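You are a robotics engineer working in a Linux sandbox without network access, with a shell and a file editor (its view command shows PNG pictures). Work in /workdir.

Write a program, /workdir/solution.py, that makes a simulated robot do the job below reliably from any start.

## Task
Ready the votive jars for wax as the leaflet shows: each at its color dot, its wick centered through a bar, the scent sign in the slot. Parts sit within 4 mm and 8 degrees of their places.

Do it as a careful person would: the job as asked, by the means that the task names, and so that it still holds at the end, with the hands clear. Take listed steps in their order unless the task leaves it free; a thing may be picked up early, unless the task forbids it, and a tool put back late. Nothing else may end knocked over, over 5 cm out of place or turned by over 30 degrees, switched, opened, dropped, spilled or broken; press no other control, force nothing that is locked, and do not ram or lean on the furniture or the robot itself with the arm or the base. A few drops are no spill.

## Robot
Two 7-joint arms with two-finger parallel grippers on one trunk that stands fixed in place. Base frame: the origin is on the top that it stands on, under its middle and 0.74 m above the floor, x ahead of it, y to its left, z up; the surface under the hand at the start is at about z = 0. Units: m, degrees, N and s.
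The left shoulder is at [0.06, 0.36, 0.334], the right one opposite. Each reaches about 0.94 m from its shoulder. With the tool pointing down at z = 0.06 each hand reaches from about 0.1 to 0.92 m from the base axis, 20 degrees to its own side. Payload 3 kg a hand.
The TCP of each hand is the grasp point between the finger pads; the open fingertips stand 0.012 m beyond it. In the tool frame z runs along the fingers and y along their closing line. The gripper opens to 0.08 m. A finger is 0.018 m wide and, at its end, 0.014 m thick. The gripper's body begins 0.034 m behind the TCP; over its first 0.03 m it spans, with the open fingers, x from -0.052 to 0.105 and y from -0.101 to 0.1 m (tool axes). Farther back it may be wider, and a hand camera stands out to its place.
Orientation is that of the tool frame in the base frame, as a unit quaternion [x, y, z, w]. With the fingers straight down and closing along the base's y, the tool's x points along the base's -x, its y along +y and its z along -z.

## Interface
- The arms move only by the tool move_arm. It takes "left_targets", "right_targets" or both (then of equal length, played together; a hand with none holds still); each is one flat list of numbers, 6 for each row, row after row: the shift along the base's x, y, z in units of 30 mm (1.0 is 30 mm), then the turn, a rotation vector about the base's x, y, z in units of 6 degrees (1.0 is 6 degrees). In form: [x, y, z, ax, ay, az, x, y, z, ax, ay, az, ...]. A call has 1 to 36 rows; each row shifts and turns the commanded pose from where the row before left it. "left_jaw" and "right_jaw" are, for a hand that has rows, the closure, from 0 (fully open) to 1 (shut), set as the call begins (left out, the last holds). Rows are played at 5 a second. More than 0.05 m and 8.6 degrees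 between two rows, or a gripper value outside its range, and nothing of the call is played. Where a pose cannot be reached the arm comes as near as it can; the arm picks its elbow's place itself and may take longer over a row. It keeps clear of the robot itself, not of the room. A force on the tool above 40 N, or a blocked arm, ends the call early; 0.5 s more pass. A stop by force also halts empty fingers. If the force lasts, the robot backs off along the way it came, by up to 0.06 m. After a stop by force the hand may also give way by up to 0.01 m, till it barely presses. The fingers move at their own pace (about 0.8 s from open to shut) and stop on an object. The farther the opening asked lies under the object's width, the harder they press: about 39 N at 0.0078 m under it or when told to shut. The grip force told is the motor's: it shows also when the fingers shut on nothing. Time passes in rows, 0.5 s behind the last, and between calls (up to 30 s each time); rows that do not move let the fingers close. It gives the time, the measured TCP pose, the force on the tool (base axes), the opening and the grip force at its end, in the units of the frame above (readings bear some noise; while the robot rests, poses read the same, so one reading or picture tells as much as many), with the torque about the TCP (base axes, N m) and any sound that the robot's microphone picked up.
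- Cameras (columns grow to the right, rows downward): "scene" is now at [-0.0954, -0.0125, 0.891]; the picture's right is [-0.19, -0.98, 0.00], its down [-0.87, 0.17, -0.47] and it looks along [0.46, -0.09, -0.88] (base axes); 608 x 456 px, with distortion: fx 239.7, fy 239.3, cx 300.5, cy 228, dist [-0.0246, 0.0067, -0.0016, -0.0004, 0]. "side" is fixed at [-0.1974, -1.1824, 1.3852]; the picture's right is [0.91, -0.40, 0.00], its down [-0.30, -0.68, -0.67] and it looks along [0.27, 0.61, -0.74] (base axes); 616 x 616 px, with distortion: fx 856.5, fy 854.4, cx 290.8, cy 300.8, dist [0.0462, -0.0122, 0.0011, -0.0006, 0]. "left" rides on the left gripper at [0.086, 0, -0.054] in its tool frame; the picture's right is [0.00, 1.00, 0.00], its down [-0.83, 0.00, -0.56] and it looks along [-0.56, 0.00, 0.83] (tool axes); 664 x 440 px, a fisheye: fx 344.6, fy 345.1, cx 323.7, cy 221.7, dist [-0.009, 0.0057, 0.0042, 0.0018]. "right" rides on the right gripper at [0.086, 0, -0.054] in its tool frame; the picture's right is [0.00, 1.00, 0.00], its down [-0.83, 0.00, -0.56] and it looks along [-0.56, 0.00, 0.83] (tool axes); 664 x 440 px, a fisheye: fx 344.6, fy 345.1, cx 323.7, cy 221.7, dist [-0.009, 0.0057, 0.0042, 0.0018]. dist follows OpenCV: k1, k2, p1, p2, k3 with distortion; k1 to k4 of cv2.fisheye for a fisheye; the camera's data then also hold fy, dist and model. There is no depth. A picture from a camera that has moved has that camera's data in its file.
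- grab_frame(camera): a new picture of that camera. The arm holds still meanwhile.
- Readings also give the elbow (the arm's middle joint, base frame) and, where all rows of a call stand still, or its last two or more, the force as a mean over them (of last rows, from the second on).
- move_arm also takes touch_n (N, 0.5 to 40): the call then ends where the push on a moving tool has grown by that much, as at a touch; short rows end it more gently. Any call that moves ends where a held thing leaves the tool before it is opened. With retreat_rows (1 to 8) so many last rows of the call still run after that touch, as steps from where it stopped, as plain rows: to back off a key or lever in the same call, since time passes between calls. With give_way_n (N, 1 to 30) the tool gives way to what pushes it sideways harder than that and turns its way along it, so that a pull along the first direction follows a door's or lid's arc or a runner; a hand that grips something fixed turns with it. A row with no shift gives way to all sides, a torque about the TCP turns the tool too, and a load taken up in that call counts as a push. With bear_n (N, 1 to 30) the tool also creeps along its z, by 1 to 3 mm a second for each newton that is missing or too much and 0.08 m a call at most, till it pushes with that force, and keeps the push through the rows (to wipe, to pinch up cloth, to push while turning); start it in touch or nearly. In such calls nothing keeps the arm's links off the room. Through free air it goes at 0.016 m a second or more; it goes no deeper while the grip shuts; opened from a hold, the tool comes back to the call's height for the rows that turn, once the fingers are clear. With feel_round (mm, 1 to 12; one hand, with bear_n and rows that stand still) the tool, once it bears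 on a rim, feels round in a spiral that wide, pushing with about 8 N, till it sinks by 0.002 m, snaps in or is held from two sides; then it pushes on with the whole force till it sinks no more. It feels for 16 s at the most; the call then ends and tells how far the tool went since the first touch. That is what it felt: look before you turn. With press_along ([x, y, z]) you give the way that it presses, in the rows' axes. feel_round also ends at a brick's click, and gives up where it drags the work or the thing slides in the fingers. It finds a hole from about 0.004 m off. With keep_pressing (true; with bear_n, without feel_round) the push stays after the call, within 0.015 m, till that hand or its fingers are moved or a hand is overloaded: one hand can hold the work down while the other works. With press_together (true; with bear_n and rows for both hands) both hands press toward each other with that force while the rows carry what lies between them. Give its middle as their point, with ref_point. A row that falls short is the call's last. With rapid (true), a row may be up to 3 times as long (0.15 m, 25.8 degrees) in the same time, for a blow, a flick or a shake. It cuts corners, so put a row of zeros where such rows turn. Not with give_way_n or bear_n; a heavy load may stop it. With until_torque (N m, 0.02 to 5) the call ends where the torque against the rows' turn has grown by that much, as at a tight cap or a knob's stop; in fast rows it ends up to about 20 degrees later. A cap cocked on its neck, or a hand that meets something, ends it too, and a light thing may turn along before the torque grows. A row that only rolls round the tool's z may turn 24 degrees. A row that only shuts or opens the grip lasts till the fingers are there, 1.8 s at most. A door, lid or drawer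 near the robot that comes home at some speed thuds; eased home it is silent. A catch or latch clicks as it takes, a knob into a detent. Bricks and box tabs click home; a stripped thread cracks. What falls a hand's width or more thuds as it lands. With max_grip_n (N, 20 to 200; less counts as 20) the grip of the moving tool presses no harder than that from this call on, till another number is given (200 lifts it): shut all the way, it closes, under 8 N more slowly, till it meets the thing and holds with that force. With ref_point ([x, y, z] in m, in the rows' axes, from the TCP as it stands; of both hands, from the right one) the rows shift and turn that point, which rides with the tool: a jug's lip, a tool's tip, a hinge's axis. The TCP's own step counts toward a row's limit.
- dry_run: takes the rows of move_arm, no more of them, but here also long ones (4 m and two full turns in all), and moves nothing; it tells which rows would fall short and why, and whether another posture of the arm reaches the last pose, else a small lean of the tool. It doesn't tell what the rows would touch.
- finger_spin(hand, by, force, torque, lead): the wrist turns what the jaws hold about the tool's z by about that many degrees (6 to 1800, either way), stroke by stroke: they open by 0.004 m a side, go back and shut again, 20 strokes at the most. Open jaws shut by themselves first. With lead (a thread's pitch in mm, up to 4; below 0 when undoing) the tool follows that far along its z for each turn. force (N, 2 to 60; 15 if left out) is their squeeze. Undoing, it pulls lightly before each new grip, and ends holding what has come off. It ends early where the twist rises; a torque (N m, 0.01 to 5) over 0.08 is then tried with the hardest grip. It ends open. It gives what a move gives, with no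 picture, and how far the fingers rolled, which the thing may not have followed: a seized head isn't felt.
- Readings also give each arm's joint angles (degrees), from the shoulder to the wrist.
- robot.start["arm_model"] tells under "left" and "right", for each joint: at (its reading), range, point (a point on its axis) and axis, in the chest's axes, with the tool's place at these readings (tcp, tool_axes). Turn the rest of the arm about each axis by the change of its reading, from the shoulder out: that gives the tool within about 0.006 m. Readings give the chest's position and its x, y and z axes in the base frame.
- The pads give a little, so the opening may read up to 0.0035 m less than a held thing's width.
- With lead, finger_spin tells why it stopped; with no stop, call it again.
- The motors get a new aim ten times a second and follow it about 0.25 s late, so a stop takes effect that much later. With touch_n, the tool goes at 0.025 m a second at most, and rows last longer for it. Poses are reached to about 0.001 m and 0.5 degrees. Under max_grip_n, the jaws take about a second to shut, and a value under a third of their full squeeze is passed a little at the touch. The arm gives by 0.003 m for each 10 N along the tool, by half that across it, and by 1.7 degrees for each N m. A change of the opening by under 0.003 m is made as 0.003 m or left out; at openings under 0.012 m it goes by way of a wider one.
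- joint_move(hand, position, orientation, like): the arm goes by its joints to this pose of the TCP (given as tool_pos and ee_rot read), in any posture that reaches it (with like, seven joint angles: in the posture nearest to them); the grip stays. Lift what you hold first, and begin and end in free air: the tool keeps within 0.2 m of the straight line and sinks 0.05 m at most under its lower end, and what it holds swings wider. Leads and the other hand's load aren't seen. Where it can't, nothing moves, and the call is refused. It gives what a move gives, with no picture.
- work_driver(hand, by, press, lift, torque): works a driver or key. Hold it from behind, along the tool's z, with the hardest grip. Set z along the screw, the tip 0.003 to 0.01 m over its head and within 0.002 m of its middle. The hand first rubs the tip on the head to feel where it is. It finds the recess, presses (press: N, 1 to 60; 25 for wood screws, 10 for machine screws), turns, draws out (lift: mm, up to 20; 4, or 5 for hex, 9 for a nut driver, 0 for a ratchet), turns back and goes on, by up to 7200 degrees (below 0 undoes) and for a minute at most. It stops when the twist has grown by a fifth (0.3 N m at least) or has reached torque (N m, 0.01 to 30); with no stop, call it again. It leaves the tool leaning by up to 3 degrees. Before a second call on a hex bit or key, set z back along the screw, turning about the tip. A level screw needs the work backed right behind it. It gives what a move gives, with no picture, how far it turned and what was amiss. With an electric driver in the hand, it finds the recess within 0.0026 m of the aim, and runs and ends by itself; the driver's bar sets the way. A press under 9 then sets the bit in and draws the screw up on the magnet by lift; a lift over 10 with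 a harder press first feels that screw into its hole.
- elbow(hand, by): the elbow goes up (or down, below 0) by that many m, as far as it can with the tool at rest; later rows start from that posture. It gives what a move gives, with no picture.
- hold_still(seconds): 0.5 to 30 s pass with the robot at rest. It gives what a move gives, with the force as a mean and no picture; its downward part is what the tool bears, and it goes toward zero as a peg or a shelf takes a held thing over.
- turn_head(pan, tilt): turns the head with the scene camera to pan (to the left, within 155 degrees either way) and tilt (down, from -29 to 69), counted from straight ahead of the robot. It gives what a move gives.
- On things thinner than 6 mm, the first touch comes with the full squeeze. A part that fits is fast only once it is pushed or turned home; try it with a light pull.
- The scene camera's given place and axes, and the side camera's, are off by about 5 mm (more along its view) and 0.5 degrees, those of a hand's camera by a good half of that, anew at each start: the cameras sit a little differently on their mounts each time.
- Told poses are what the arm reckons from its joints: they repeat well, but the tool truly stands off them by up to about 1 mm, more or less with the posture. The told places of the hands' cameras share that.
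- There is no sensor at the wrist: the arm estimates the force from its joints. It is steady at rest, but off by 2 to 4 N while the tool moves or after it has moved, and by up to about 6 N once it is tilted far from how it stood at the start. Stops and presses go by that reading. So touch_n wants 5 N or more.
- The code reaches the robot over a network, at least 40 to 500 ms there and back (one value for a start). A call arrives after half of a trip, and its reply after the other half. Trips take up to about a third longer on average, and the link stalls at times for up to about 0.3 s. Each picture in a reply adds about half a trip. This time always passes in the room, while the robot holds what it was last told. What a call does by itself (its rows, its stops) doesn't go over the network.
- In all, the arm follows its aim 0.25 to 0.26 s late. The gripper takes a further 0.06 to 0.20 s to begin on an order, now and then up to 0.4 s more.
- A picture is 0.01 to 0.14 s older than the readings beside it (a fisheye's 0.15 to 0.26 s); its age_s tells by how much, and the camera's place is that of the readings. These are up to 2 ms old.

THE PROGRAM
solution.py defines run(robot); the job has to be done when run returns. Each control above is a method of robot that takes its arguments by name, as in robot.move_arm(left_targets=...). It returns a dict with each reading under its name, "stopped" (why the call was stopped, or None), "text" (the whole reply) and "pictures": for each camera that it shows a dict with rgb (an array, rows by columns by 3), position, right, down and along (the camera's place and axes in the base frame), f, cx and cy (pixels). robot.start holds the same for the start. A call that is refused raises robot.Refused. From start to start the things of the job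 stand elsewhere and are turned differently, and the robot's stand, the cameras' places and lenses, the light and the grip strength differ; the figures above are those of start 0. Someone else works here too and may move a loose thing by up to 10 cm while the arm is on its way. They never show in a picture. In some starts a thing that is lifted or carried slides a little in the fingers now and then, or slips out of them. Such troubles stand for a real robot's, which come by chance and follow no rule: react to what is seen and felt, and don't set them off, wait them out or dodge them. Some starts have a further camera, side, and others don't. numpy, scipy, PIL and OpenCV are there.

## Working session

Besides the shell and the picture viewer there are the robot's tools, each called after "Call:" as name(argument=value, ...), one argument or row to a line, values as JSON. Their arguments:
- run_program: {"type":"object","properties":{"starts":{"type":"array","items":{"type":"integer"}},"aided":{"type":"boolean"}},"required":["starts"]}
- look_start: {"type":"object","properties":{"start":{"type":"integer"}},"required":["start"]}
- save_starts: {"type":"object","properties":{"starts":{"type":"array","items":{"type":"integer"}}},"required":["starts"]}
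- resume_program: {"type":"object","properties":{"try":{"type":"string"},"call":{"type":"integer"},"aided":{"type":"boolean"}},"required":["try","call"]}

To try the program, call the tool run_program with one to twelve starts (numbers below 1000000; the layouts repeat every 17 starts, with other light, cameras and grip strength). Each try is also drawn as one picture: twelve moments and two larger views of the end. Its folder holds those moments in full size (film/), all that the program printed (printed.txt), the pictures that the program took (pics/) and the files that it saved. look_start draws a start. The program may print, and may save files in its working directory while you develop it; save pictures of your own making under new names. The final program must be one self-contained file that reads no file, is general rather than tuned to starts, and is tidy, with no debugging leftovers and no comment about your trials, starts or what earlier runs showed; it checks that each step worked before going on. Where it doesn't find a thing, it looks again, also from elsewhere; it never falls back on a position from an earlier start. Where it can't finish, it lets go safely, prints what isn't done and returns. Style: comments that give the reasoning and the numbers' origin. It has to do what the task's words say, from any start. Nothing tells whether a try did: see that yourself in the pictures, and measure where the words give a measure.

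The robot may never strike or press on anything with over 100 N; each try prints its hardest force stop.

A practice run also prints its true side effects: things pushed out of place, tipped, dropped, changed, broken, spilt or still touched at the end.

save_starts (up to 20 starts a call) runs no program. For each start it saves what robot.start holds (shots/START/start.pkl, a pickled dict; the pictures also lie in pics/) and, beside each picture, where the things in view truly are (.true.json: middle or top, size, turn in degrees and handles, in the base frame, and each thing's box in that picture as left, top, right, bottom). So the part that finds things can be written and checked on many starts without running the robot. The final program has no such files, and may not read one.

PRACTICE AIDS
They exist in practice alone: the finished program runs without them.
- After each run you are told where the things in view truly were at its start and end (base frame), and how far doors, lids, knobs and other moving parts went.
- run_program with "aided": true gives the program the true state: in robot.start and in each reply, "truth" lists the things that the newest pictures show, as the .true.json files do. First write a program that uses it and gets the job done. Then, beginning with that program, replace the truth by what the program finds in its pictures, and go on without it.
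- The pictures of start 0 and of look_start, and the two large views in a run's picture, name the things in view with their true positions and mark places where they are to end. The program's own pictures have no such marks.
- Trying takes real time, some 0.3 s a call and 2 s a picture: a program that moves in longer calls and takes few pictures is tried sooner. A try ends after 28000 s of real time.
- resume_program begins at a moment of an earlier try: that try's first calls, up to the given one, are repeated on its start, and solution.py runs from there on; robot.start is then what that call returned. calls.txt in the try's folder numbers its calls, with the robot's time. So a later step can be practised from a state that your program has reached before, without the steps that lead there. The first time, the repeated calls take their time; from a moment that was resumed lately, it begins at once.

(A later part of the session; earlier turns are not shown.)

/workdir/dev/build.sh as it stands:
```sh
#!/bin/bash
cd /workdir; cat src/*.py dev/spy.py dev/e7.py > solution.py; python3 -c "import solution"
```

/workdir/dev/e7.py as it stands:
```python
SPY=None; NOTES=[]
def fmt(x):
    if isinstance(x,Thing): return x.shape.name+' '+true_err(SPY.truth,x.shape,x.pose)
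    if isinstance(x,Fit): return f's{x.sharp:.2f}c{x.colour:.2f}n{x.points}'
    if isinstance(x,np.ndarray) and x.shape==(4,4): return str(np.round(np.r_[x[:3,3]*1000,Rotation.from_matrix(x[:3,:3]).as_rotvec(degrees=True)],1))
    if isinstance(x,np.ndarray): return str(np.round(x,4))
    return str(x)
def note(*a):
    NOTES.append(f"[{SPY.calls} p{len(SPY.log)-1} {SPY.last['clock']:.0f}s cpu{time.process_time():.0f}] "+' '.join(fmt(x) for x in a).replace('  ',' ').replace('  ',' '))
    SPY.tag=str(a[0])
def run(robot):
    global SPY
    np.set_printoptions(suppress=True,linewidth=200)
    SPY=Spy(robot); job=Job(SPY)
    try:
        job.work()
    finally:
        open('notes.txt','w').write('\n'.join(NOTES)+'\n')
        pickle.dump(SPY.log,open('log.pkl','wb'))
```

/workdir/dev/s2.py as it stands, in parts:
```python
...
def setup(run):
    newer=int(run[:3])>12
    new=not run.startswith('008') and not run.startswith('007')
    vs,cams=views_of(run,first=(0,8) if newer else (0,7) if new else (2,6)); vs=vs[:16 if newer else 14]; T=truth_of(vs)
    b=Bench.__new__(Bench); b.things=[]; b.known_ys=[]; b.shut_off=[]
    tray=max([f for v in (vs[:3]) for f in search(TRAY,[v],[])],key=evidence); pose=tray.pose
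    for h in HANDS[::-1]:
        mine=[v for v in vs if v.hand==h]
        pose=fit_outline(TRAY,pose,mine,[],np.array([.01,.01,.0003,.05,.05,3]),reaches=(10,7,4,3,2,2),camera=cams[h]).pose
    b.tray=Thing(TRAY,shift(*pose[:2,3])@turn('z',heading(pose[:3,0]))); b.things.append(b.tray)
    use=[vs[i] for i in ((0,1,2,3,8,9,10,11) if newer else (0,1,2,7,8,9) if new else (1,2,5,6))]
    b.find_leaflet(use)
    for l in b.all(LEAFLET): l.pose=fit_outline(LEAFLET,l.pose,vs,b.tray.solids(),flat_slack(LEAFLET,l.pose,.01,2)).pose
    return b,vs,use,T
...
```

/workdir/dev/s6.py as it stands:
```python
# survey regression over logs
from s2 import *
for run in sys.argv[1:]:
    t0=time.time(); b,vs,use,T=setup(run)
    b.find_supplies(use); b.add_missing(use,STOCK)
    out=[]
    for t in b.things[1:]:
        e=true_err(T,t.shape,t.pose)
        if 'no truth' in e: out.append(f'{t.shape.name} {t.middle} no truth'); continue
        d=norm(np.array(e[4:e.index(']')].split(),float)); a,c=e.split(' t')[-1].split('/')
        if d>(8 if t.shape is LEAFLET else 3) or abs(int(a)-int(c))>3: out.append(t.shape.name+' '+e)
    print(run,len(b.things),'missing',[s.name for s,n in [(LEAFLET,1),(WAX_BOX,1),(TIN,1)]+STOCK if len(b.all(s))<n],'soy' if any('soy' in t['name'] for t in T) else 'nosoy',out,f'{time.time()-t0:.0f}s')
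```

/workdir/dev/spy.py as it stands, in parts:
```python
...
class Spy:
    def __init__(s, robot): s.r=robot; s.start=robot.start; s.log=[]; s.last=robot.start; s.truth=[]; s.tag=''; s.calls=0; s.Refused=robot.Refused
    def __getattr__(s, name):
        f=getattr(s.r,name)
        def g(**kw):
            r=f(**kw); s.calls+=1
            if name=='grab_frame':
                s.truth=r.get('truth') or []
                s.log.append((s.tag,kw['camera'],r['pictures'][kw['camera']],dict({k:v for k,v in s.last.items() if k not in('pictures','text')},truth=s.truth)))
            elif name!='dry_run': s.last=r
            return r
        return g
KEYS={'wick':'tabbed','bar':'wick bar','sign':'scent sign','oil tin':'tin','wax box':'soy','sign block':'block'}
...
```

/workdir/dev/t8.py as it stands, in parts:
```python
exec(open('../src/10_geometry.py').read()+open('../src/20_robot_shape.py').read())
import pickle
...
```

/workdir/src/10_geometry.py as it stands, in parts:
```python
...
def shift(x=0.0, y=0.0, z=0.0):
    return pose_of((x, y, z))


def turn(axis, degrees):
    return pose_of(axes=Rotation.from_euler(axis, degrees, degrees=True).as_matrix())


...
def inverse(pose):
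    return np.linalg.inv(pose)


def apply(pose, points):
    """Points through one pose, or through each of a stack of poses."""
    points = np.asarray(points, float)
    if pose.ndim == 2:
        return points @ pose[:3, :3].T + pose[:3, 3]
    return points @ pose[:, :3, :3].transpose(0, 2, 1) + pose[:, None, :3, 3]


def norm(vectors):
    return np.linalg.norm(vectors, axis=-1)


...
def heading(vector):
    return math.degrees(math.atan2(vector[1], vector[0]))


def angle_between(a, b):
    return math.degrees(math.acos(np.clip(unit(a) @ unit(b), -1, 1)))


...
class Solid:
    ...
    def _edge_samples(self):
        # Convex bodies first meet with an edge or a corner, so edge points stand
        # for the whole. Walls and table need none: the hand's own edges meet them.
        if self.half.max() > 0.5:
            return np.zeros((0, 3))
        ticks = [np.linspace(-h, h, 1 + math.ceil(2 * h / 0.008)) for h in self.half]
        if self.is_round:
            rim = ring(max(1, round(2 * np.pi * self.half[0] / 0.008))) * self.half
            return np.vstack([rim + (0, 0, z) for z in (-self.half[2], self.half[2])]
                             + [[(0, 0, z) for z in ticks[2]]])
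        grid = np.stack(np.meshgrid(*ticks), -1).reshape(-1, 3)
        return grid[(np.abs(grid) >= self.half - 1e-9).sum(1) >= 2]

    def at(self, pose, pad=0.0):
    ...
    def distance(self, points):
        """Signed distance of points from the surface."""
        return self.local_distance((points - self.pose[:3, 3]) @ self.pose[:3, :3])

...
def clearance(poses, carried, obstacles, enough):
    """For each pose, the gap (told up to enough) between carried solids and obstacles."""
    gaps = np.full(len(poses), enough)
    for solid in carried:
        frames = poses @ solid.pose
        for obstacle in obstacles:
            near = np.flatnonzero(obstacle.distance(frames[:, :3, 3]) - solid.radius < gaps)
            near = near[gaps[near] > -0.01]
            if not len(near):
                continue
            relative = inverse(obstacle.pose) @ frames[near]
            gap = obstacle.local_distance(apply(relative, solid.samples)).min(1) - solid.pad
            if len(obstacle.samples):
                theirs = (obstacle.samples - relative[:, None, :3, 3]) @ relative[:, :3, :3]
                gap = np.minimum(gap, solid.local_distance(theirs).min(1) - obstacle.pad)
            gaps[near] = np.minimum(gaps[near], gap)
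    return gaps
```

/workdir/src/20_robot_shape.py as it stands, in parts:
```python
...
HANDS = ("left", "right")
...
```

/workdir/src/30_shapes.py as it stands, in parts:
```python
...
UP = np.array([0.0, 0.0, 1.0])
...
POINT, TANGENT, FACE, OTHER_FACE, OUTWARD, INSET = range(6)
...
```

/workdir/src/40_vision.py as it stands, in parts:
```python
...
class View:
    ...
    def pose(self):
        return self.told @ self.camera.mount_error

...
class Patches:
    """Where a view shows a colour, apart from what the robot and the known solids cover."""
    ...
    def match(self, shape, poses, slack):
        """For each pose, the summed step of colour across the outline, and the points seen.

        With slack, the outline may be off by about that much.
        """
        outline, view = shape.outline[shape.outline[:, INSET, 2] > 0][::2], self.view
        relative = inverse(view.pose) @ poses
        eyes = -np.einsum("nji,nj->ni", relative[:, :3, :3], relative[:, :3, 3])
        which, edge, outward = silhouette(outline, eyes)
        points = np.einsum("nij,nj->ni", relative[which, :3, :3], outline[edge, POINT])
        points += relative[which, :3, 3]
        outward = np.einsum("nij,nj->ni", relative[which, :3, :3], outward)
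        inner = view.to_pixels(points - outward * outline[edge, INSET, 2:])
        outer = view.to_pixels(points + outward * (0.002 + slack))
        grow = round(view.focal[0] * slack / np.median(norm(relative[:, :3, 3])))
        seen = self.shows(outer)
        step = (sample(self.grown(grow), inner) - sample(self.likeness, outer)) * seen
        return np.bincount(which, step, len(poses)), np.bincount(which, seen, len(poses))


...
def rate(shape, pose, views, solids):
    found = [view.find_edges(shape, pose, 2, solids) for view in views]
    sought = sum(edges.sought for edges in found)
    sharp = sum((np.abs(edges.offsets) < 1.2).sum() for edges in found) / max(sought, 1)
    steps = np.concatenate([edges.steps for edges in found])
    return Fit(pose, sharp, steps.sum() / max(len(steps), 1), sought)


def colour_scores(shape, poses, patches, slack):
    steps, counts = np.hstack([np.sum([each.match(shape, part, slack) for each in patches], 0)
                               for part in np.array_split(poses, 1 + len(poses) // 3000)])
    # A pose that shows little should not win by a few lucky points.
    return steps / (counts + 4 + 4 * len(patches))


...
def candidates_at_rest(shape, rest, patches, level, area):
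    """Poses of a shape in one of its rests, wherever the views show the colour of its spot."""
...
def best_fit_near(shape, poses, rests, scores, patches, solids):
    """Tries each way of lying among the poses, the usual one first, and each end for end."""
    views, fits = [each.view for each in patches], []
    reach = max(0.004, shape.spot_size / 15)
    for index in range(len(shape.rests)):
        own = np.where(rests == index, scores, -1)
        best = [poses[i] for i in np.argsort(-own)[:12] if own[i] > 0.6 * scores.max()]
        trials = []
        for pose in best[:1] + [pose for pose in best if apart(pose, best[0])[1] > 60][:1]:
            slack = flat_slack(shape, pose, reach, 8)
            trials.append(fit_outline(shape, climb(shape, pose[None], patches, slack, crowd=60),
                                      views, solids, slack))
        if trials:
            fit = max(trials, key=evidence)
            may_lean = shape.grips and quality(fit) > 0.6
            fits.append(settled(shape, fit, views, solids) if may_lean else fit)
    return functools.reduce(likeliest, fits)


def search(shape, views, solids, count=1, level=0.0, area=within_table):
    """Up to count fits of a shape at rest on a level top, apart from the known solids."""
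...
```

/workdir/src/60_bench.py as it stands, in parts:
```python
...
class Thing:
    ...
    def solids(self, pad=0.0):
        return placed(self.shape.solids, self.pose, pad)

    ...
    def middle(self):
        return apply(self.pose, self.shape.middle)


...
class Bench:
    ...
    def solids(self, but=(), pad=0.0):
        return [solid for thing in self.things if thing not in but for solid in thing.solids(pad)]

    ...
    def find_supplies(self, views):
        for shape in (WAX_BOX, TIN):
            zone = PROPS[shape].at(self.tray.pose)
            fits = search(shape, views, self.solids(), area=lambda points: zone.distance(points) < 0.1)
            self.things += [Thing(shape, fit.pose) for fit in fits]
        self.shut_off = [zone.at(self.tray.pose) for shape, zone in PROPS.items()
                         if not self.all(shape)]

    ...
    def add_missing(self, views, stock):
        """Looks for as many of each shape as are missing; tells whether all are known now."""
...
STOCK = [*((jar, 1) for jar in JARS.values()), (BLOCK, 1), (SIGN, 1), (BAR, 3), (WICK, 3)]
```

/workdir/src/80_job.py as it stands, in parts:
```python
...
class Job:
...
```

```bash
cd /workdir/dev; cat > s5.py <<'E'
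from s2 import *
def note(*a): pass
run=sys.argv[1]; xy=np.array([float(sys.argv[2]),float(sys.argv[3]),0.0]); SH=eval(sys.argv[4])
b,vs,use,T=setup(run); b.find_supplies(use)
b.add_missing(use,[s for s in STOCK[:[s for s,_ in STOCK].index(SH)]])
g=best_fit_near.__globals__
orig=g['fit_outline']
def spy(shape,pose,*a,**k):
    f=orig(shape,pose,*a,**k)
    if norm(pose[:2,3]-xy[:2])<0.04: print(' fit',apply(pose,SH.middle),'%.0f'%angle_between(pose[:3,2],UP),'->',apply(f.pose,SH.middle),'%.0f'%angle_between(f.pose[:3,2],UP),np.round(f[1:],2))
    return f
g['fit_outline']=spy
search(SH,use,b.solids()+b.shut_off,3)
E
python3 s5.py 008_start10 0.354 0.008 BAR
```

```text
 fit [ 0.321 -0.001  0.043] 90 -> [0.321 0.001 0.043] 90 [  0.33   0.2  220.  ]
 fit [0.354 0.002 0.009] 90 -> [0.353 0.004 0.009] 90 [  0.44   0.47 230.  ]
 fit [0.353 0.005 0.009] 90 -> [0.352 0.009 0.01 ] 90 [  0.61   0.5  228.  ]
 fit [0.352 0.009 0.01 ] 90 -> [0.352 0.009 0.01 ] 97 [  0.63   0.5  252.  ]
 fit [0.352 0.009 0.012] 100 -> [0.352 0.007 0.012] 113 [  0.68   0.61 285.  ]
 fit [0.352 0.009 0.012] 80 -> [0.352 0.009 0.01 ] 72 [  0.68   0.47 245.  ]
 fit [0.352 0.009 0.012] 92 -> [0.353 0.007 0.011] 112 [  0.68   0.61 284.  ]
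 fit [0.352 0.009 0.012] 88 -> [0.352 0.009 0.01 ] 78 [  0.63   0.47 237.  ]
 fit [0.353 0.005 0.006] 180 -> [0.353 0.007 0.007] 180 [  0.62   0.58 272.  ]
 fit [0.353 0.007 0.007] 180 -> [0.353 0.008 0.008] 178 [  0.62   0.58 254.  ]
 fit [0.353 0.007 0.009] 170 -> [0.353 0.008 0.008] 175 [  0.63   0.61 264.  ]
 fit [0.353 0.007 0.009] 170 -> [0.353 0.008 0.009] 174 [  0.63   0.61 254.  ]
 fit [0.353 0.007 0.009] 170 -> [0.353 0.008 0.009] 177 [  0.62   0.61 265.  ]
 fit [0.353 0.007 0.009] 170 -> [0.353 0.008 0.009] 177 [  0.59   0.59 254.  ]
 fit [ 0.321 -0.002  0.044] 90 -> [0.321 0.    0.044] 90 [  0.35   0.2  221.  ]
 fit [0.383 0.01  0.008] 90 -> [0.382 0.011 0.006] 90 [  0.44   0.2  207.  ]
 fit [0.348 0.005 0.006] 180 -> [0.353 0.007 0.007] 180 [  0.66   0.59 272.  ]
 fit [0.353 0.007 0.007] 180 -> [0.353 0.008 0.008] 178 [  0.62   0.58 254.  ]
 fit [0.353 0.007 0.009] 170 -> [0.353 0.008 0.008] 175 [  0.64   0.61 264.  ]
 fit [0.353 0.007 0.009] 170 -> [0.353 0.008 0.009] 174 [  0.62   0.6  254.  ]
 fit [0.353 0.007 0.009] 170 -> [0.353 0.008 0.009] 177 [  0.63   0.61 265.  ]
 fit [0.353 0.007 0.009] 170 -> [0.353 0.008 0.009] 177 [  0.59   0.59 254.  ]
```

```bash
cd /workdir/dev; cat >> s5.py <<'E'
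S=b.solids()+b.shut_off
spots=[Patches(v,SH.colour,S) for v in use]
for r in SH.rests:
    P=candidates_at_rest(SH,r,spots,0,within_table); P=P[norm(apply(P,SH.middle[None])[:,0,:2]-xy[:2])<0.02]
    s=colour_scores(SH,P,spots,0.004); print(len(P),np.sort(s)[::-1][:5],P[s.argmax()][:3,3],heading(P[s.argmax()][:3,0]))
for tilt in (-11,0,11):
    p=shift(.354,.008,.009)@turn('z',13)@turn('x',tilt)@shift(z=-.007); print(tilt,orig(SH,p,use,S,np.array([.003]*3+[6,6,3]),reaches=(8,5,3,2))[1:],rate(SH,p,use,S)[1:])
E
python3 s5.py 008_start10 0.354 0.008 BAR | tail -7
```

```text
372 [0.481 0.448 0.396 0.373 0.368] [0.35  0.005 0.   ] 15.000000000000002
768 [0.429 0.417 0.416 0.411 0.401] [ 0.366 -0.001  0.042] 135.0
744 [0.696 0.668 0.655 0.653 0.604] [0.353 0.014 0.009] 15.000000000000002
384 [0.744 0.729 0.653 0.636 0.612] [0.355 0.005 0.014] 15.000000000000002
-11 (np.float64(0.8464730290456431), np.float32(0.67391133), 241) (np.float64(0.7073170731707317), np.float32(0.65640014), 246)
0 (np.float64(0.8473895582329317), np.float32(0.7080795), 249) (np.float64(0.7136929460580913), np.float32(0.65047085), 241)
11 (np.float64(0.8875502008032129), np.float32(0.71821725), 249) (np.float64(0.7951807228915663), np.float32(0.7075884), 249)
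```

```bash
cd /workdir; python3 - <<'E'
def sub(path, old, new, count=1):
    s=open(path).read(); assert old in s, (path, old[:60]); open(path,'w').write(s.replace(old,new,count))
V='src/40_vision.py'
sub(V,"[:, INSET, 2] > 0][::2], self.view","[:, INSET, 2] > 0][::3], self.view")
sub(V,"(counts + 4 + 4 * len(patches))","(counts + 3 + 3 * len(patches))")
sub(V,"own[i] > 0.6 * scores.max()]","own[i] > 0.5 * scores.max()]")
E
cd dev; python3 s5.py 008_start10 0.354 0.008 BAR | tail -7 | head -4; (python3 s6.py 008_start{1,7,9,10,11,12} > /tmp/a.txt 2>&1 & python3 s6.py 008_start13 009_start{0,14} 012_start{2,3,4} > /tmp/b.txt 2>&1; wait); cat /tmp/a.txt /tmp/b.txt | cut -c1-200; python3 -c "
import cProfile,pstats,sys
sys.argv=['p1.py','008_start10']
cProfile.run(open('p1.py').read().replace('__name__==','\"__main__\"=='),'/tmp/prof')
pstats.Stats('/tmp/prof').sort_stats('cumtime').print_stats(22)" | cut -c1-130 | grep -v '^$' | head -50
```

```text
336 [0.623 0.616 0.517 0.513 0.51 ] [0.35  0.005 0.   ] 15.000000000000002
768 [0.393 0.384 0.383 0.357 0.357] [ 0.358 -0.004  0.042] 75.0
672 [0.625 0.6   0.587 0.58  0.552] [ 0.352 -0.004  0.009] -165.0
348 [0.6   0.596 0.479 0.471 0.462] [0.35  0.005 0.014] 15.000000000000002
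008_start1 13 missing ['wax box', 'oil tin'] soy ['amber jar err[ 1.3  2.  -1.9] t0/0'] 13s
008_start7 13 missing ['wax box', 'oil tin'] soy ['sign err[-1.1 -2.2 -1.9] y0.5 t0/0', 'bar err[-1.5 -2.9 -1.2] y0.4 t0/0', 'wick err[-1.2 -2.4 -2.9] t0/0', 'wick err[-0.9 -3.  -2.7] t0/0', 'wick err
008_start9 13 missing ['wax box', 'oil tin'] soy ['green jar err[ 2.9 -0.1  0.9] t0/0'] 20s
008_start10 13 missing ['wax box', 'oil tin'] nosoy ['bar err[-1.2 -0.5 -1. ] y0.0 t1/11'] 20s
008_start11 14 missing ['wax box'] soy ['amber jar err[ 2.3 -0.4  2. ] t0/0', 'green jar err[ 2.3 -2.2  1.9] t0/0', 'blue jar err[ 2.6 -0.9  1.2] t0/0', 'bar err[ 3.2 -0.6  2.3] y-0.3 t0/0'] 19s
008_start12 13 missing ['wax box', 'oil tin'] nosoy [] 36s
008_start13 13 missing ['wax box', 'oil tin'] soy ['amber jar err[3.2 0.7 1.6] t0/0', 'green jar err[2.6 1.7 1.7] t0/0', 'blue jar err[ 3.5 -1.2  1.9] t0/0', 'sign err[1.1 3.1 1.4] y-0.0 t1/0', 'wick 
009_start0 14 missing ['wax box'] soy ['oil tin [ 0.701 -0.622  0.055] no truth'] 28s
009_start14 15 missing [] soy [] 41s
012_start2 15 missing [] soy ['wax box err[ 33.  -27.4   0.4] y-0.5 t0/0', 'oil tin [ 0.697 -0.621  0.056] no truth'] 31s
012_start3 14 missing ['oil tin'] soy [] 37s
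012_start4 14 missing ['oil tin'] soy [] 28s
008_start10 13
  green jar 0.15 left  at [0.391 0.57  0.049] yaw 30 pitch 15  40s
  blue jar  0.28 left  at [0.198 0.578 0.051] yaw 60 pitch 30  41s
  amber jar 0.65 left  at [0.24  0.4   0.051] yaw 15 pitch 45  42s
  wick      0.20 left  at [ 0.239 -0.152  0.08 ] yaw -75 pitch 15  59s
  wick      0.20 left  at [ 0.228 -0.011  0.08 ] yaw -60 pitch 15  71s
  wick      0.69 left  at [0.128 0.011 0.079] yaw -15 pitch 15  76s
  bar       0.75 left  at [ 0.438 -0.214  0.023] yaw -161 pitch 15  79s
  bar       0.82 left  at [ 0.352 -0.062  0.018] yaw -19 pitch 15  81s
  bar       1.81 left  at [ 0.312 -0.002  0.021] yaw -167 pitch 30  82s
  sign      1.34 right at [ 0.475 -0.064  0.072] yaw 69 pitch 15  82s
Wed Dec 30 13:36:56 2026    /tmp/prof
         22239945 function calls (22224598 primitive calls) in 104.056 seconds
   Ordered by: cumulative time
   List reduced from 2547 to 22 due to restriction <22>
   ncalls  tottime  percall  cumtime  percall filename:lineno(function)
    422/1    0.034    0.000  104.061  104.061 {built-in method builtins.exec}
       10    0.001    0.000   82.328    8.233 <string>:1884(next_plans)
       20    0.007    0.000   82.245    4.112 <string>:1601(plans)
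      125    0.040    0.000   82.173    0.657 <string>:1575(grip_costs)
      173    0.069    0.000   81.570    0.472 <string>:1052(grade)
     4073    5.192    0.001   71.068    0.017 <string>:164(clearance)
      605    0.006    0.000   69.295    0.115 <string>:1046(judge)
   536040   12.378    0.000   65.557    0.000 <string>:105(local_distance)
  1410396   55.176    0.000   55.176    0.000 {method 'reduce' of 'numpy.ufunc' objects}
        7    0.000    0.000   38.044    5.435 <string>:1837(later_cost)
   585907    0.247    0.000   35.128    0.000 {method 'max' of 'numpy.ndarray' objects}
   483115    4.143    0.000   33.541    0.000 <string>:113(distance)
   624329    0.548    0.000   20.153    0.000 <string>:48(norm)
        1    0.000    0.000   18.613   18.613 <string>:6(bench_for)
       11    0.008    0.001   17.217    1.565 <string>:937(search)
        1    0.001    0.001   16.749   16.749 <string>:1391(add_missing)
      605    0.230    0.000   13.164    0.022 <string>:320(room)
      369    0.012    0.000   11.072    0.030 <string>:826(colour_scores)
     1577    1.606    0.001   11.035    0.007 <string>:746(match)
     3228    1.874    0.001    5.814    0.002 <string>:607(silhouette)
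```

```bash
cd /workdir; python3 - <<'E'
def sub(path, old, new, count=1):
    s=open(path).read(); assert old in s, (path, old[:60]); open(path,'w').write(s.replace(old,new,count))
G='src/10_geometry.py'
sub(G,'''    return np.linalg.norm(vectors, axis=-1)
''','''    return np.sqrt(np.einsum("...i,...i", vectors, vectors))
''')
sub(G,'''        if self.is_round:
            over = np.stack([np.hypot(points[..., 0], points[..., 1]) - self.half[0],
                             np.abs(points[..., 2]) - self.half[2]], -1)
        else:
            over = np.abs(points) - self.half
        return norm(np.maximum(over, 0)) + np.minimum(over.max(-1), 0) - self.pad
''','''        x, y, z = np.moveaxis(points, -1, 0)
        if self.is_round:
            overs = [np.sqrt(x * x + y * y) - self.half[0], np.abs(z) - self.half[2]]
        else:
            overs = [np.abs(along) - half for along, half in zip((x, y, z), self.half)]
        outside = np.sqrt(sum(np.maximum(over, 0) ** 2 for over in overs))
        return outside + np.minimum(functools.reduce(np.maximum, overs), 0) - self.pad
''')
sub(G,'''    gaps = np.full(len(poses), enough)
    for solid in carried:
        frames = poses @ solid.pose
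        for obstacle in obstacles:
''','''    gaps = np.full(len(poses), enough)
    extent = max(norm(solid.pose[:3, 3]) + solid.radius for solid in carried) + enough
    obstacles = [each for each in obstacles if (each.distance(poses[:, :3, 3]) < extent).any()]
    for solid in carried:
        frames = poses @ solid.pose
        for obstacle in obstacles:
''')
E
cd dev; python3 p1.py 008_start10 | tail -5; cat >> spy.py <<'E'
E
cat > sum.py <<'E'
# compact summary of run folders
import sys,re,glob
for d in sys.argv[1:]:
    for f in sorted(glob.glob(f'/workdir/runs/{d}*/notes.txt'),key=lambda f:int(re.search(r'start(\d+)',f).group(1))):
        L=open(f).read().splitlines(); print('==',f.split('/')[-2],'plans',sum(' plan ' in l for l in L))
        for l in L:
            bad=any(k in l for k in ('TROUBLE','noway','UNSURE','END','TRUE')) or ('SLID' in l and 'load2' not in l)
            m=re.search(r'err\[([^\]]*)\]',l)
            if m and max(abs(float(x)) for x in m.group(1).split())>3: bad=True
            if bad: print('  ',re.sub(r' cpu\d+','',l)[:150])
E
cd ..; python3 - <<'E'
s=open('dev/spy.py').read()
s=s.replace("""            elif name!='dry_run': s.last=r""","""                s.watch(kw['camera'])
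            elif name!='dry_run': s.last=r""")
s=s.replace("""    def __getattr__(s, name):""","""    def watch(s,h):
        arm=JOB.bench.arms[HANDS.index(h)]
        if not arm.load: s.held=None; return
        key=KEYS.get(arm.load.shape.name,arm.load.shape.name.split()[0]); T=[t for t in s.truth if key in t['name']]
        if not T: note('TRUE load not in view'); return
        t=min(T,key=lambda t:norm(arm.pose[:3,3]-t['centre'])); q=apply(inverse(arm.pose),np.array(t['centre']))
        if s.held is not None and norm(q-s.held)>0.0018: note('TRUE slide',key,np.round(arm.pose[:3,:3]@(q-s.held)*1000,1),'tilt',t['tilt'],'at',np.array(t['centre']))
        s.held=q
    def __getattr__(s, name):""").replace("s.calls=0;","s.calls=0; s.held=None;")
open('dev/spy.py','w').write(s)
s=open('dev/e7.py').read()
s=s.replace("global SPY","global SPY,JOB").replace("job=Job(SPY)","JOB=job=Job(SPY)")
open('dev/e7.py','w').write(s)
E
dev/build.sh
```

```text
  wick      0.69 left  at [0.128 0.011 0.079] yaw -15 pitch 15  21s
  bar       0.75 left  at [ 0.438 -0.214  0.023] yaw -161 pitch 15  22s
  bar       0.82 left  at [ 0.352 -0.062  0.018] yaw -19 pitch 15  23s
  bar       1.81 left  at [ 0.312 -0.002  0.021] yaw -167 pitch 30  23s
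  sign      1.34 right at [ 0.475 -0.064  0.072] yaw 69 pitch 15  23s
```

Call:
run_program(
  starts=[2,3,4,0,10],
  aided=true,
)

```text
start 2: the program ran to its end; ended at 619 s after 453 calls; force stops 0; side effects: none; picture: runs/013_start2/film.png
truly, at the start (base frame, m): amber votive jar middle [0.186, -0.054, 0.031], turned 157.0 degrees; tabbed wick middle [0.301, -0.397, 0.045], turned -78.0 degrees; wick bar middle [0.387, -0.343, 0.007], turned 148.0 degrees; green votive jar middle [0.314, 0.146, 0.031], turned -28.0 degrees; tabbed wick middle [0.262, -0.275, 0.045], turned -93.0 degrees; wick bar middle [0.384, -0.405, 0.007], turned -8.0 degrees; blue votive jar middle [0.223, 0.276, 0.031], turned 103.0 degrees; tabbed wick middle [0.337, -0.509, 0.045], turned -98.0 degrees; wick bar middle [0.407, -0.526, 0.007], turned 62.0 degrees; scent sign middle [0.509, -0.395, 0.038], turned -96.0 degrees; leaflet middle [0.644, -0.032, 0.133], turned -91.0 degrees; sign block middle [0.509, -0.395, 0.013], turned -96.0 degrees; scent oil tin middle [0.699, -0.62, 0.055], turned 0.0 degrees; soy wax box middle [0.689, 0.38, 0.07], turned -84.0 degrees
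truly, at the end (base frame, m): amber votive jar middle [0.348, -0.02, 0.041], turned 156.0 degrees; tabbed wick middle [0.349, -0.02, 0.063], turned -67.0 degrees; wick bar middle [0.349, -0.221, 0.075], turned 180.0 degrees; green votive jar middle [0.349, -0.12, 0.041], turned -28.0 degrees; tabbed wick middle [0.35, -0.119, 0.063], turned -98.0 degrees; wick bar middle [0.349, -0.12, 0.075], turned 0.0 degrees; blue votive jar middle [0.349, -0.22, 0.041], turned 73.0 degrees; tabbed wick middle [0.349, -0.22, 0.063], turned -82.0 degrees; wick bar middle [0.348, -0.021, 0.075], turned 0.0 degrees; scent sign middle [0.441, -0.12, 0.016], turned -90.0 degrees; leaflet middle [0.644, -0.032, 0.133], turned -91.0 degrees; sign block middle [0.509, -0.395, 0.013], turned -96.0 degrees

start 3: the program ran to its end; ended at 493 s after 336 calls; force stops 0; side effects: none; picture: runs/013_start3/film.png
truly, at the start (base frame, m): amber votive jar middle [0.2, 0.231, 0.031], turned 97.0 degrees; tabbed wick middle [0.266, -0.172, 0.045], turned -83.0 degrees; wick bar middle [0.348, -0.226, 0.007], turned 19.0 degrees; green votive jar middle [0.535, 0.245, 0.031], turned 94.0 degrees; tabbed wick middle [0.21, -0.3, 0.045], turned -118.0 degrees; wick bar middle [0.354, -0.309, 0.007], turned 13.0 degrees; blue votive jar middle [0.438, 0.325, 0.031], turned 43.0 degrees; tabbed wick middle [0.263, -0.235, 0.045], turned -86.0 degrees; wick bar middle [0.467, -0.413, 0.007], turned -9.0 degrees; scent sign middle [0.458, -0.292, 0.038], turned -70.0 degrees; scent oil tin middle [0.699, -0.52, 0.055], turned 0.0 degrees; sign block middle [0.458, -0.292, 0.013], turned -70.0 degrees; leaflet middle [0.625, -0.106, 0.133], turned -96.0 degrees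; soy wax box middle [0.689, 0.48, 0.07], turned -84.0 degrees
truly, at the end (base frame, m): amber votive jar middle [0.349, 0.08, 0.041], turned 112.0 degrees; tabbed wick middle [0.349, 0.081, 0.063], turned -93.0 degrees; wick bar middle [0.35, 0.08, 0.075], turned -180.0 degrees; green votive jar middle [0.349, -0.02, 0.041], turned 94.0 degrees; tabbed wick middle [0.35, -0.019, 0.063], turned -112.0 degrees; wick bar middle [0.35, -0.121, 0.075], turned 0.0 degrees; blue votive jar middle [0.349, -0.119, 0.041], turned 29.0 degrees; tabbed wick middle [0.349, -0.119, 0.063], turned -95.0 degrees; wick bar middle [0.348, -0.02, 0.075], turned 0.0 degrees; scent sign middle [0.407, -0.019, 0.04], turned -90.0 degrees; leaflet middle [0.625, -0.106, 0.133], turned -96.0 degrees; sign block middle [0.459, -0.292, 0.013], turned -70.0 degrees

start 4: the program ran to its end; ended at 507 s after 333 calls; force stops 0; side effects: wick bar is still touched; picture: runs/013_start4/film.png
truly, at the start (base frame, m): amber votive jar middle [0.233, 0.163, 0.031], turned -153.0 degrees; tabbed wick middle [0.229, -0.251, 0.045], turned -54.0 degrees; wick bar middle [0.354, -0.253, 0.007], turned -5.0 degrees; green votive jar middle [0.441, 0.281, 0.031], turned -145.0 degrees; tabbed wick middle [0.171, -0.226, 0.045], turned -71.0 degrees; wick bar middle [0.332, -0.348, 0.007], turned 12.0 degrees; blue votive jar middle [0.257, 0.293, 0.031], turned -28.0 degrees; tabbed wick middle [0.331, -0.397, 0.045], turned -124.0 degrees; wick bar middle [0.547, -0.39, 0.007], turned 177.0 degrees; scent sign middle [0.463, -0.292, 0.038], turned -88.0 degrees; leaflet middle [0.595, 0.003, 0.133], turned -98.0 degrees; sign block middle [0.463, -0.292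, 0.013], turned -88.0 degrees; scent oil tin middle [0.699, -0.52, 0.055], turned 0.0 degrees
truly, at the end (base frame, m): amber votive jar middle [0.35, 0.08, 0.041], turned -93.0 degrees; tabbed wick middle [0.35, -0.121, 0.063], turned -52.0 degrees; wick bar middle [0.354, -0.253, 0.007], turned -5.0 degrees; green votive jar middle [0.35, -0.019, 0.041], turned -147.0 degrees; tabbed wick middle [0.35, -0.019, 0.063], turned -68.0 degrees; wick bar middle [0.332, -0.347, 0.017], turned 12.0 degrees; blue votive jar middle [0.35, -0.12, 0.041], turned 30.0 degrees; tabbed wick middle [0.349, 0.08, 0.063], turned -128.0 degrees; wick bar middle [0.35, -0.02, 0.075], turned -180.0 degrees; scent sign middle [0.463, -0.292, 0.038], turned -88.0 degrees; sign block middle [0.463, -0.292, 0.013], turned -88.0 degrees; scent oil tin middle [0.699, -0.52, 0.055], turned 0.0 degrees; leaflet middle [0.595, 0.003, 0.133], turned -98.0 degrees

start 0: the program ran to its end; ended at 482 s after 320 calls; force stops 0; side effects: none; picture: runs/013_start0/film.png
truly, at the start (base frame, m): amber votive jar middle [0.437, 0.102, 0.031], turned -127.0 degrees; tabbed wick middle [0.215, -0.281, 0.045], turned -99.0 degrees; wick bar middle [0.391, -0.345, 0.007], turned -16.0 degrees; green votive jar middle [0.487, 0.253, 0.031], turned -95.0 degrees; tabbed wick middle [0.319, -0.404, 0.045], turned -128.0 degrees; wick bar middle [0.471, -0.432, 0.007], turned -48.0 degrees; blue votive jar middle [0.238, 0.131, 0.031], turned -57.0 degrees; tabbed wick middle [0.195, -0.4, 0.006], turned -110.0 degrees; wick bar middle [0.438, -0.507, 0.007], turned 6.0 degrees; scent sign middle [0.548, -0.323, 0.038], turned -95.0 degrees; leaflet middle [0.64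, 0.004, 0.133], turned -87.0 degrees; sign block middle [0.548, -0.323, 0.013], turned -95.0 degrees; scent oil tin middle [0.699, -0.62, 0.055], turned 0.0 degrees
truly, at the end (base frame, m): amber votive jar middle [0.349, -0.021, 0.041], turned -127.0 degrees; tabbed wick middle [0.35, -0.121, 0.063], turned -94.0 degrees; wick bar middle [0.391, -0.345, 0.007], turned -16.0 degrees; green votive jar middle [0.35, -0.12, 0.041], turned 145.0 degrees; tabbed wick middle [0.35, -0.219, 0.063], turned -127.0 degrees; wick bar middle [0.471, -0.432, 0.007], turned -48.0 degrees; blue votive jar middle [0.349, -0.22, 0.041], turned -87.0 degrees; tabbed wick middle [0.364, -0.029, 0.062], turned 93.0 degrees; wick bar middle [0.438, -0.507, 0.007], turned 6.0 degrees; scent sign middle [0.548, -0.323, 0.038], turned -95.0 degrees; leaflet middle [0.64, 0.004, 0.133], turned -87.0 degrees; sign block middle [0.548, -0.323, 0.013], turned -95.0 degrees

start 10: the program ran to its end; ended at 463 s after 339 calls; force stops 0; side effects: none; picture: runs/013_start10/film.png
truly, at the start (base frame, m): amber votive jar middle [0.24, 0.4, 0.031], turned 22.0 degrees; tabbed wick middle [0.23, -0.012, 0.045], turned -125.0 degrees; wick bar middle [0.354, 0.008, 0.009], turned 13.0 degrees; green votive jar middle [0.392, 0.569, 0.031], turned -20.0 degrees; tabbed wick middle [0.13, 0.01, 0.045], turned -63.0 degrees; wick bar middle [0.326, -0.054, 0.007], turned -19.0 degrees; blue votive jar middle [0.199, 0.578, 0.031], turned 115.0 degrees; tabbed wick middle [0.241, -0.153, 0.045], turned -61.0 degrees; wick bar middle [0.444, -0.214, 0.007], turned 19.0 degrees; scent sign middle [0.466, -0.095, 0.038], turned -111.0 degrees; leaflet middle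 [0.573, 0.264, 0.133], turned -99.0 degrees; sign block middle [0.466, -0.095, 0.013], turned -111.0 degrees; soy wax box middle [0.689, 0.68, 0.07], turned -84.0 degrees
truly, at the end (base frame, m): amber votive jar middle [0.349, 0.28, 0.041], turned 23.0 degrees; tabbed wick middle [0.35, 0.18, 0.063], turned -128.0 degrees; wick bar middle [0.35, 0.08, 0.075], turned 180.0 degrees; green votive jar middle [0.35, 0.18, 0.041], turned -65.0 degrees; tabbed wick middle [0.35, 0.28, 0.063], turned -64.0 degrees; wick bar middle [0.35, 0.28, 0.075], turned 0.0 degrees; blue votive jar middle [0.35, 0.08, 0.041], turned 40.0 degrees; tabbed wick middle [0.349, 0.08, 0.063], turned -53.0 degrees; wick bar middle [0.35, 0.179, 0.075], turned 180.0 degrees; scent sign middle [0.407, 0.179, 0.04], turned -90.0 degrees; leaflet middle [0.573, 0.264, 0.133], turned -99.0 degrees; sign block middle [0.465, -0.094, 0.013], turned -112.0 degrees
```

```bash
cd /workdir; python3 dev/sum.py 013; echo; grep -A22 "plan sign" runs/013_start2/notes.txt | cut -c1-170 | head -24;  echo; grep -A16 "plan sign" runs/013_start3/notes.txt | cut -c1-170 | tail -13
```

```text
== 013_start0 plans 13
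   [77 p16 119s] refit wick err[ 0.6 -1.1 -0.3] t0/0 s0.67c-0.07n63 UNSURE
   [127 p27 208s] load green jar err[-0.3 -0.2 1.7] t0/0 s0.78c0.61n93 s0.95c0.61n93 SLID [-1.4 0.2 -0.2 0.1 -0.2 0. ] 0.053
   [173 p37 271s] load wick err[-0.7 0.7 3.8] t1/0 s0.84c0.80n31 s0.93c0.82n30 SLID [ 3.4 0.3 -2.1 0.2 -1.1 0.1] 0.0029
   [177 p38 276s] load wick err[-1. 1.1 4.4] t0/1 s0.67c0.19n30 s0.67c0.19n30 [ 0. 0.1 -0. 0.1 0.1 0.1] 0.0029
   [185 p39 291s] refit wick err[-0.2 -0.8 1.7] t0/0 s1.00c0.52n10 UNSURE
   [238 p50 370s] TROUBLE the wick can't be brought to its place as it is held
   [243 p51 374s] TRUE slide tabbed [-37.6 13.2 -42.1] tilt 96 at [ 0.207 -0.404 0.006]
   [243 p51 374s] refit wick err[ 2.2 -0.2 11.5] t95/96 s0.55c0.48n62 s0.69c0.72n62 
   [259 p54 397s] refit wick err[ 38.6 -12.5 43.5] t94/96 s0.24c0.13n179 s0.34c0.19n180 UNSURE
   [277 p58 427s] load wick err[ 5.1 -2.3 2.3] t0/1 s0.61c-0.01n44 s0.77c-0.04n44 SLID [ 1. 0.3 -4.2 0.1 0.4 -0.1] 0.002
   [281 p59 429s] load wick err[ 4.9 -2.7 2.2] t0/1 s0.64c-0.08n44 s0.63c-0.07n46 [-0.1 0.2 -0. 0. 0. -0.1] 0.002
   [294 p61 453s] refit wick err[ 1.9 -0. 4.9] t20/28 s0.31c0.34n35 s0.65c0.45n63 
   [299 p62 458s] refit wick err[ 2.1 -0.1 6.6] t28/28 s0.41c0.20n32 s0.80c0.61n44 
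   [304 p63 462s] refit wick err[ 2.7 -2.6 6.6] t28/28 s0.35c0.49n23 s0.52c0.87n23 
   [308 p64 467s] refit wick err[ 3.7 -2.5 8.7] t37/28 s0.48c0.67n21 s0.73c0.95n22 
   [314 p65 473s] refit wick err[ 3.1 -1.9 9. ] t37/28 s0.82c0.98n22 
   [318 p66 478s] refit wick err[ 4.6 -6.9 8.1] t37/28 s0.52c0.65n21 s0.86c0.26n21 
   [320 p66 482s] TROUBLE the fingers shut to 0 mm on the wick
   [320 p66 482s] END ['wick in the amber jar', 'bar on the amber jar', 'bar on the green jar', 'bar on the blue jar', 'sign in the slot']
== 013_start2 plans 12
   [139 p29 204s] TRUE slide blue [-0.7 -2.1 -1.8] tilt 0 at [ 0.348 -0.221 0.06 ]
   [204 p42 307s] refit wick err[-0.7 -1.1 -0.1] t0/0 s0.66c-0.16n62 UNSURE
   [243 p50 369s] refit wick err[-0.6 -1. 1.2] t0/0 s1.00c0.38n10 UNSURE
   [267 p56 403s] TROUBLE the bar can't be brought to its place as it is held
   [371 p78 545s] load2 sign err[-0.9 -2.9 6.6] y-0.1 t4/0 s0.79c0.97n33 s0.91c0.94n33 SLID [ 0.7 -0.3 -3.6 0. 3.7 -0.1] 0.0042
   [407 p86 573s] load2 sign err[ 0.6 -3.7 4.8] y0.2 t5/2 s0.91c1.00n43 s0.87c0.93n45 SLID [ 0.4 0.1 -1.4 0.4 5.3 -0.2] 0.0042
   [415 p88 578s] load2 sign err[ 0. -3.7 4.8] y0.5 t4/5 s0.76c0.63n71 s0.79c0.63n73 SLID [-2.7 0.1 1.5 0. 3.4 -0.1] 0.0042
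   [423 p90 584s] load2 sign err[-0.6 1.8 -9.1] y-0.2 t11/9 s0.80c0.63n80 s0.91c0.77n58 SLID [ 1.1 0.4 8.6 0.1 -10.5 0.6] 0.0042
   [431 p92 590s] load2 sign err[ -0.9 1.4 -14.6] y-0.2 t3/3 s0.92c0.91n49 s0.96c0.89n51 SLID [ 0.5 0.3 3.2 0.4 -3.4 0.2] 0.0042
   [439 p93 601s] refit sign err[-34.2 -0.1 22.6] y0.0 t0/117 s0.55c0.37n29 UNSURE
   [453 p96 619s] refit sign err[-34.2 -0.1 22.6] y0.0 t0/117 s0.31c0.04n121 s0.40c0.06n121 UNSURE
   [453 p96 619s] TROUBLE no arm has a way to take the next part
   [453 p96 619s] END ['sign in the slot']
== 013_start3 plans 10
   [259 p54 390s] TRUE slide wick bar [ 1.1 -0.5 -2.9] tilt 4 at [0.35 0.079 0.117]
   [259 p54 390s] load bar err[-0.3 0.9 0.5] y-0.1 t4/4 s0.53c0.96n51 s0.92c0.96n52 SLID [ 0.4 0. 0.5 -0. -4.2 0.2] 0.0174
   [336 p69 493s] END []
== 013_start4 plans 11
   [108 p23 165s] load amber jar err[0.9 0.9 0.6] t0/0 s0.51c0.78n92 s0.95c0.76n84 SLID [-0.4 1.5 -0.3 0. -0.1 0. ] 0.0526
   [136 p28 207s] TROUBLE the right hand ended 303 mm and 12 degrees off its goal (stopped in row 5 (right hand): the held thing left the tool; the comma
   [150 p31 225s] refit blue jar err[ 5.8 -55.3 60.3] t0/0 s0.14c0.00n352 UNSURE
   [155 p32 230s] refit blue jar err[ 41.7 -51.5 1. ] t0/0 s0.05c-0.10n116 s0.10c0.10n116 UNSURE
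   [167 p35 245s] refit blue jar err[ 41.7 -51.5 1. ] t0/0 s0.11c0.02n352 UNSURE
   [213 p45 321s] refit wick err[0.2 1.1 1. ] t0/0 s0.80c0.60n10 UNSURE
   [259 p55 399s] refit wick err[ 0.1 -0.4 -0.6] t0/0 s0.74c-0.00n62 UNSURE
   [333 p71 507s] TROUBLE the bar can't be brought to its place as it is held
   [333 p71 507s] END ['bar on the amber jar', 'bar on the blue jar', 'sign in the slot']
== 013_start10 plans 10
   [159 p34 222s] TRUE slide tabbed [0.5 0.2 2. ] tilt 1 at [0.349 0.081 0.127]
   [253 p54 357s] TRUE slide wick bar [-0.2 -0.9 -3.1] tilt 4 at [0.349 0.279 0.118]
   [253 p54 357s] load bar err[ 0.3 -0. 0.5] y0.4 t4/4 s0.61c0.88n46 s0.89c0.98n46 SLID [ 0.3 -0. 0.7 -0. -3.9 -0.1] 0.0173
   [303 p64 426s] load sign err[ 1. 1.5 -1.5] y0.0 t8/1 s0.39c1.00n33 s0.86c1.00n42 SLID [-8.5 0.7 3.6 0.7 8.3 0.3] 0.0043
   [339 p71 463s] END []

[351 p73 518s cpu65] plan sign 1.43 right [ 0.5127 -0.3632 0.073 83.4172 15.0446 0.4983] -> [ 0.407 -0.1205 0.008 ]
[356 p74 523s cpu65] refit sign err[-0.7 -0.4 1. ] y-0.4 t0/0 s0.93c1.00n44 
[359 p75 527s cpu65] refit sign err[-0.8 -0.9 0.4] y-0.3 t0/0 s1.00c1.00n44 
[360 p75 530s cpu65] held [ 0.5 0. 1.1 -0. -0.1 -0. ] 0.0042
[363 p76 532s cpu65] load sign err[-0.5 -1.1 0. ] y-0.2 t0/0 s0.97c1.00n32 s1.00c1.00n46 [-0.4 -0. -0. -0. -0.2 0. ] 0.0042
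[371 p78 545s cpu66] tray s1.00c0.78n54 [-0.2 0.2 0.9]
[371 p78 545s cpu66] tray s0.94c0.75n33 [ 0.2 -0.2 -0.1]
[371 p78 545s cpu66] load2 sign err[-0.9 -2.9 6.6] y-0.1 t4/0 s0.79c0.97n33 s0.91c0.94n33 SLID [ 0.7 -0.3 -3.6 0. 3.7 -0.1] 0.0042
[379 p80 551s cpu66] tray s1.00c0.79n52 [-0.1 0.1 0.8]
[379 p80 551s cpu66] tray s0.50c0.22n32 [ 0.1 -0.3 -0.1]
[379 p80 551s cpu66] load2 sign err[-0.5 -0.5 0.9] y0.4 t4/4 s0.69c0.75n58 s0.69c0.77n62 SLID [-0.6 0. 3.1 0.1 -3.9 -0. ] 0.0042
[387 p82 557s cpu67] tray s1.00c0.86n54 [-0.1 0.2 1. ]
[387 p82 557s cpu67] tray s0.94c0.80n33 [ 0.2 -0.2 -0.1]
[387 p82 557s cpu67] load2 sign err[ 0.3 -2.3 -1.3] y-0.3 t4/1 s0.67c0.97n33 s1.00c1.00n45 SLID [-2.2 0.4 4.9 1.3 4.5 0.4] 0.0042
[395 p84 562s cpu67] tray s1.00c0.89n56 [ 0. -0. 0.9]
[395 p84 562s cpu67] tray s0.95c0.82n39 [ 0.3 -0.3 -0. ]
[395 p84 562s cpu68] load2 sign err[ 0.5 -2.3 1.4] y0.3 t1/4 s0.94c0.93n48 s1.00c0.99n44 SLID [ 1.4 -0.1 -4.6 -0.1 -1.7 -0.1] 0.0042
[395 p84 562s cpu68] tray s0.97c0.80n73 [-0.1 -0. 0.8]
[396 p84 564s cpu68] down [-0.3 0.4 20.2] None [-1.7, -0.2, 1.7]
[397 p84 565s cpu68] down [ 0.5 0.2 17.6] None [-2.3, -1.1, 1.1]
[398 p84 567s cpu68] down [ 0.3 0.1 13.5] stopped in row 5 (right hand): the force on the to [-1.2, -0.6, 2.3]
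[407 p86 573s cpu68] tray s0.91c0.76n70 [-0.2 0.2 0.8]
[407 p86 573s cpu68] tray s0.97c0.75n37 [ 0.4 -0.1 -0.2]

[308 p64 459s cpu67] load sign err[-0.2 -0.3 -0.1] y0.1 t0/1 s0.91c1.00n33 s0.94c0.88n33 [ 0.3 0.9 -0. 0. 0.2 -0.3] 0.0041
[316 p66 472s cpu67] tray s0.84c0.75n73 [-0.4 -0.2 0.5]
[316 p66 472s cpu67] tray s1.00c0.49n64 [ 0.1 -0.2 0. ]
[316 p66 472s cpu67] load2 sign err[-0.2 1. 0.1] y-0.3 t1/0 s0.85c0.81n93 s0.76c0.83n103 SLID [ 0. 0. 0. 0.9 -0.6 0.5] 0.0041
[316 p66 472s cpu67] tray s1.00c0.87n56 [-0.6 -0.1 0.4]
[317 p66 473s cpu67] down [ 0.1 -0.5 20.2] None [0.7, -2.0, -0.2]
[318 p66 474s cpu67] down [ 0.1 -0.5 16.5] None [-0.6, 0.5, -0.6]
[319 p66 476s cpu67] down [ 0.4 -0.5 13.2] stopped in row 5 (right hand): the force on the to [1.0, -0.1, 0.8]
[328 p68 482s cpu68] tray s0.86c0.71n73 [-0.5 -0.2 0.3]
[328 p68 482s cpu68] tray s1.00c0.63n64 [-0.2 -0.2 0.2]
[328 p68 482s cpu68] load2 sign err[0.5 0.6 2.6] y-0.2 t1/1 s0.79c0.80n103 s0.89c0.87n102 SLID [ 0.7 -0.1 -2.6 -0.1 -0.3 -0. ] 0.0041
[328 p68 482s cpu68] tray s0.86c0.71n73 [-0.5 -0.2 0.3]
[329 p68 483s cpu68] down [-0.5 -0.3 20.3] None [0.7, 0.7, 0.9]
```

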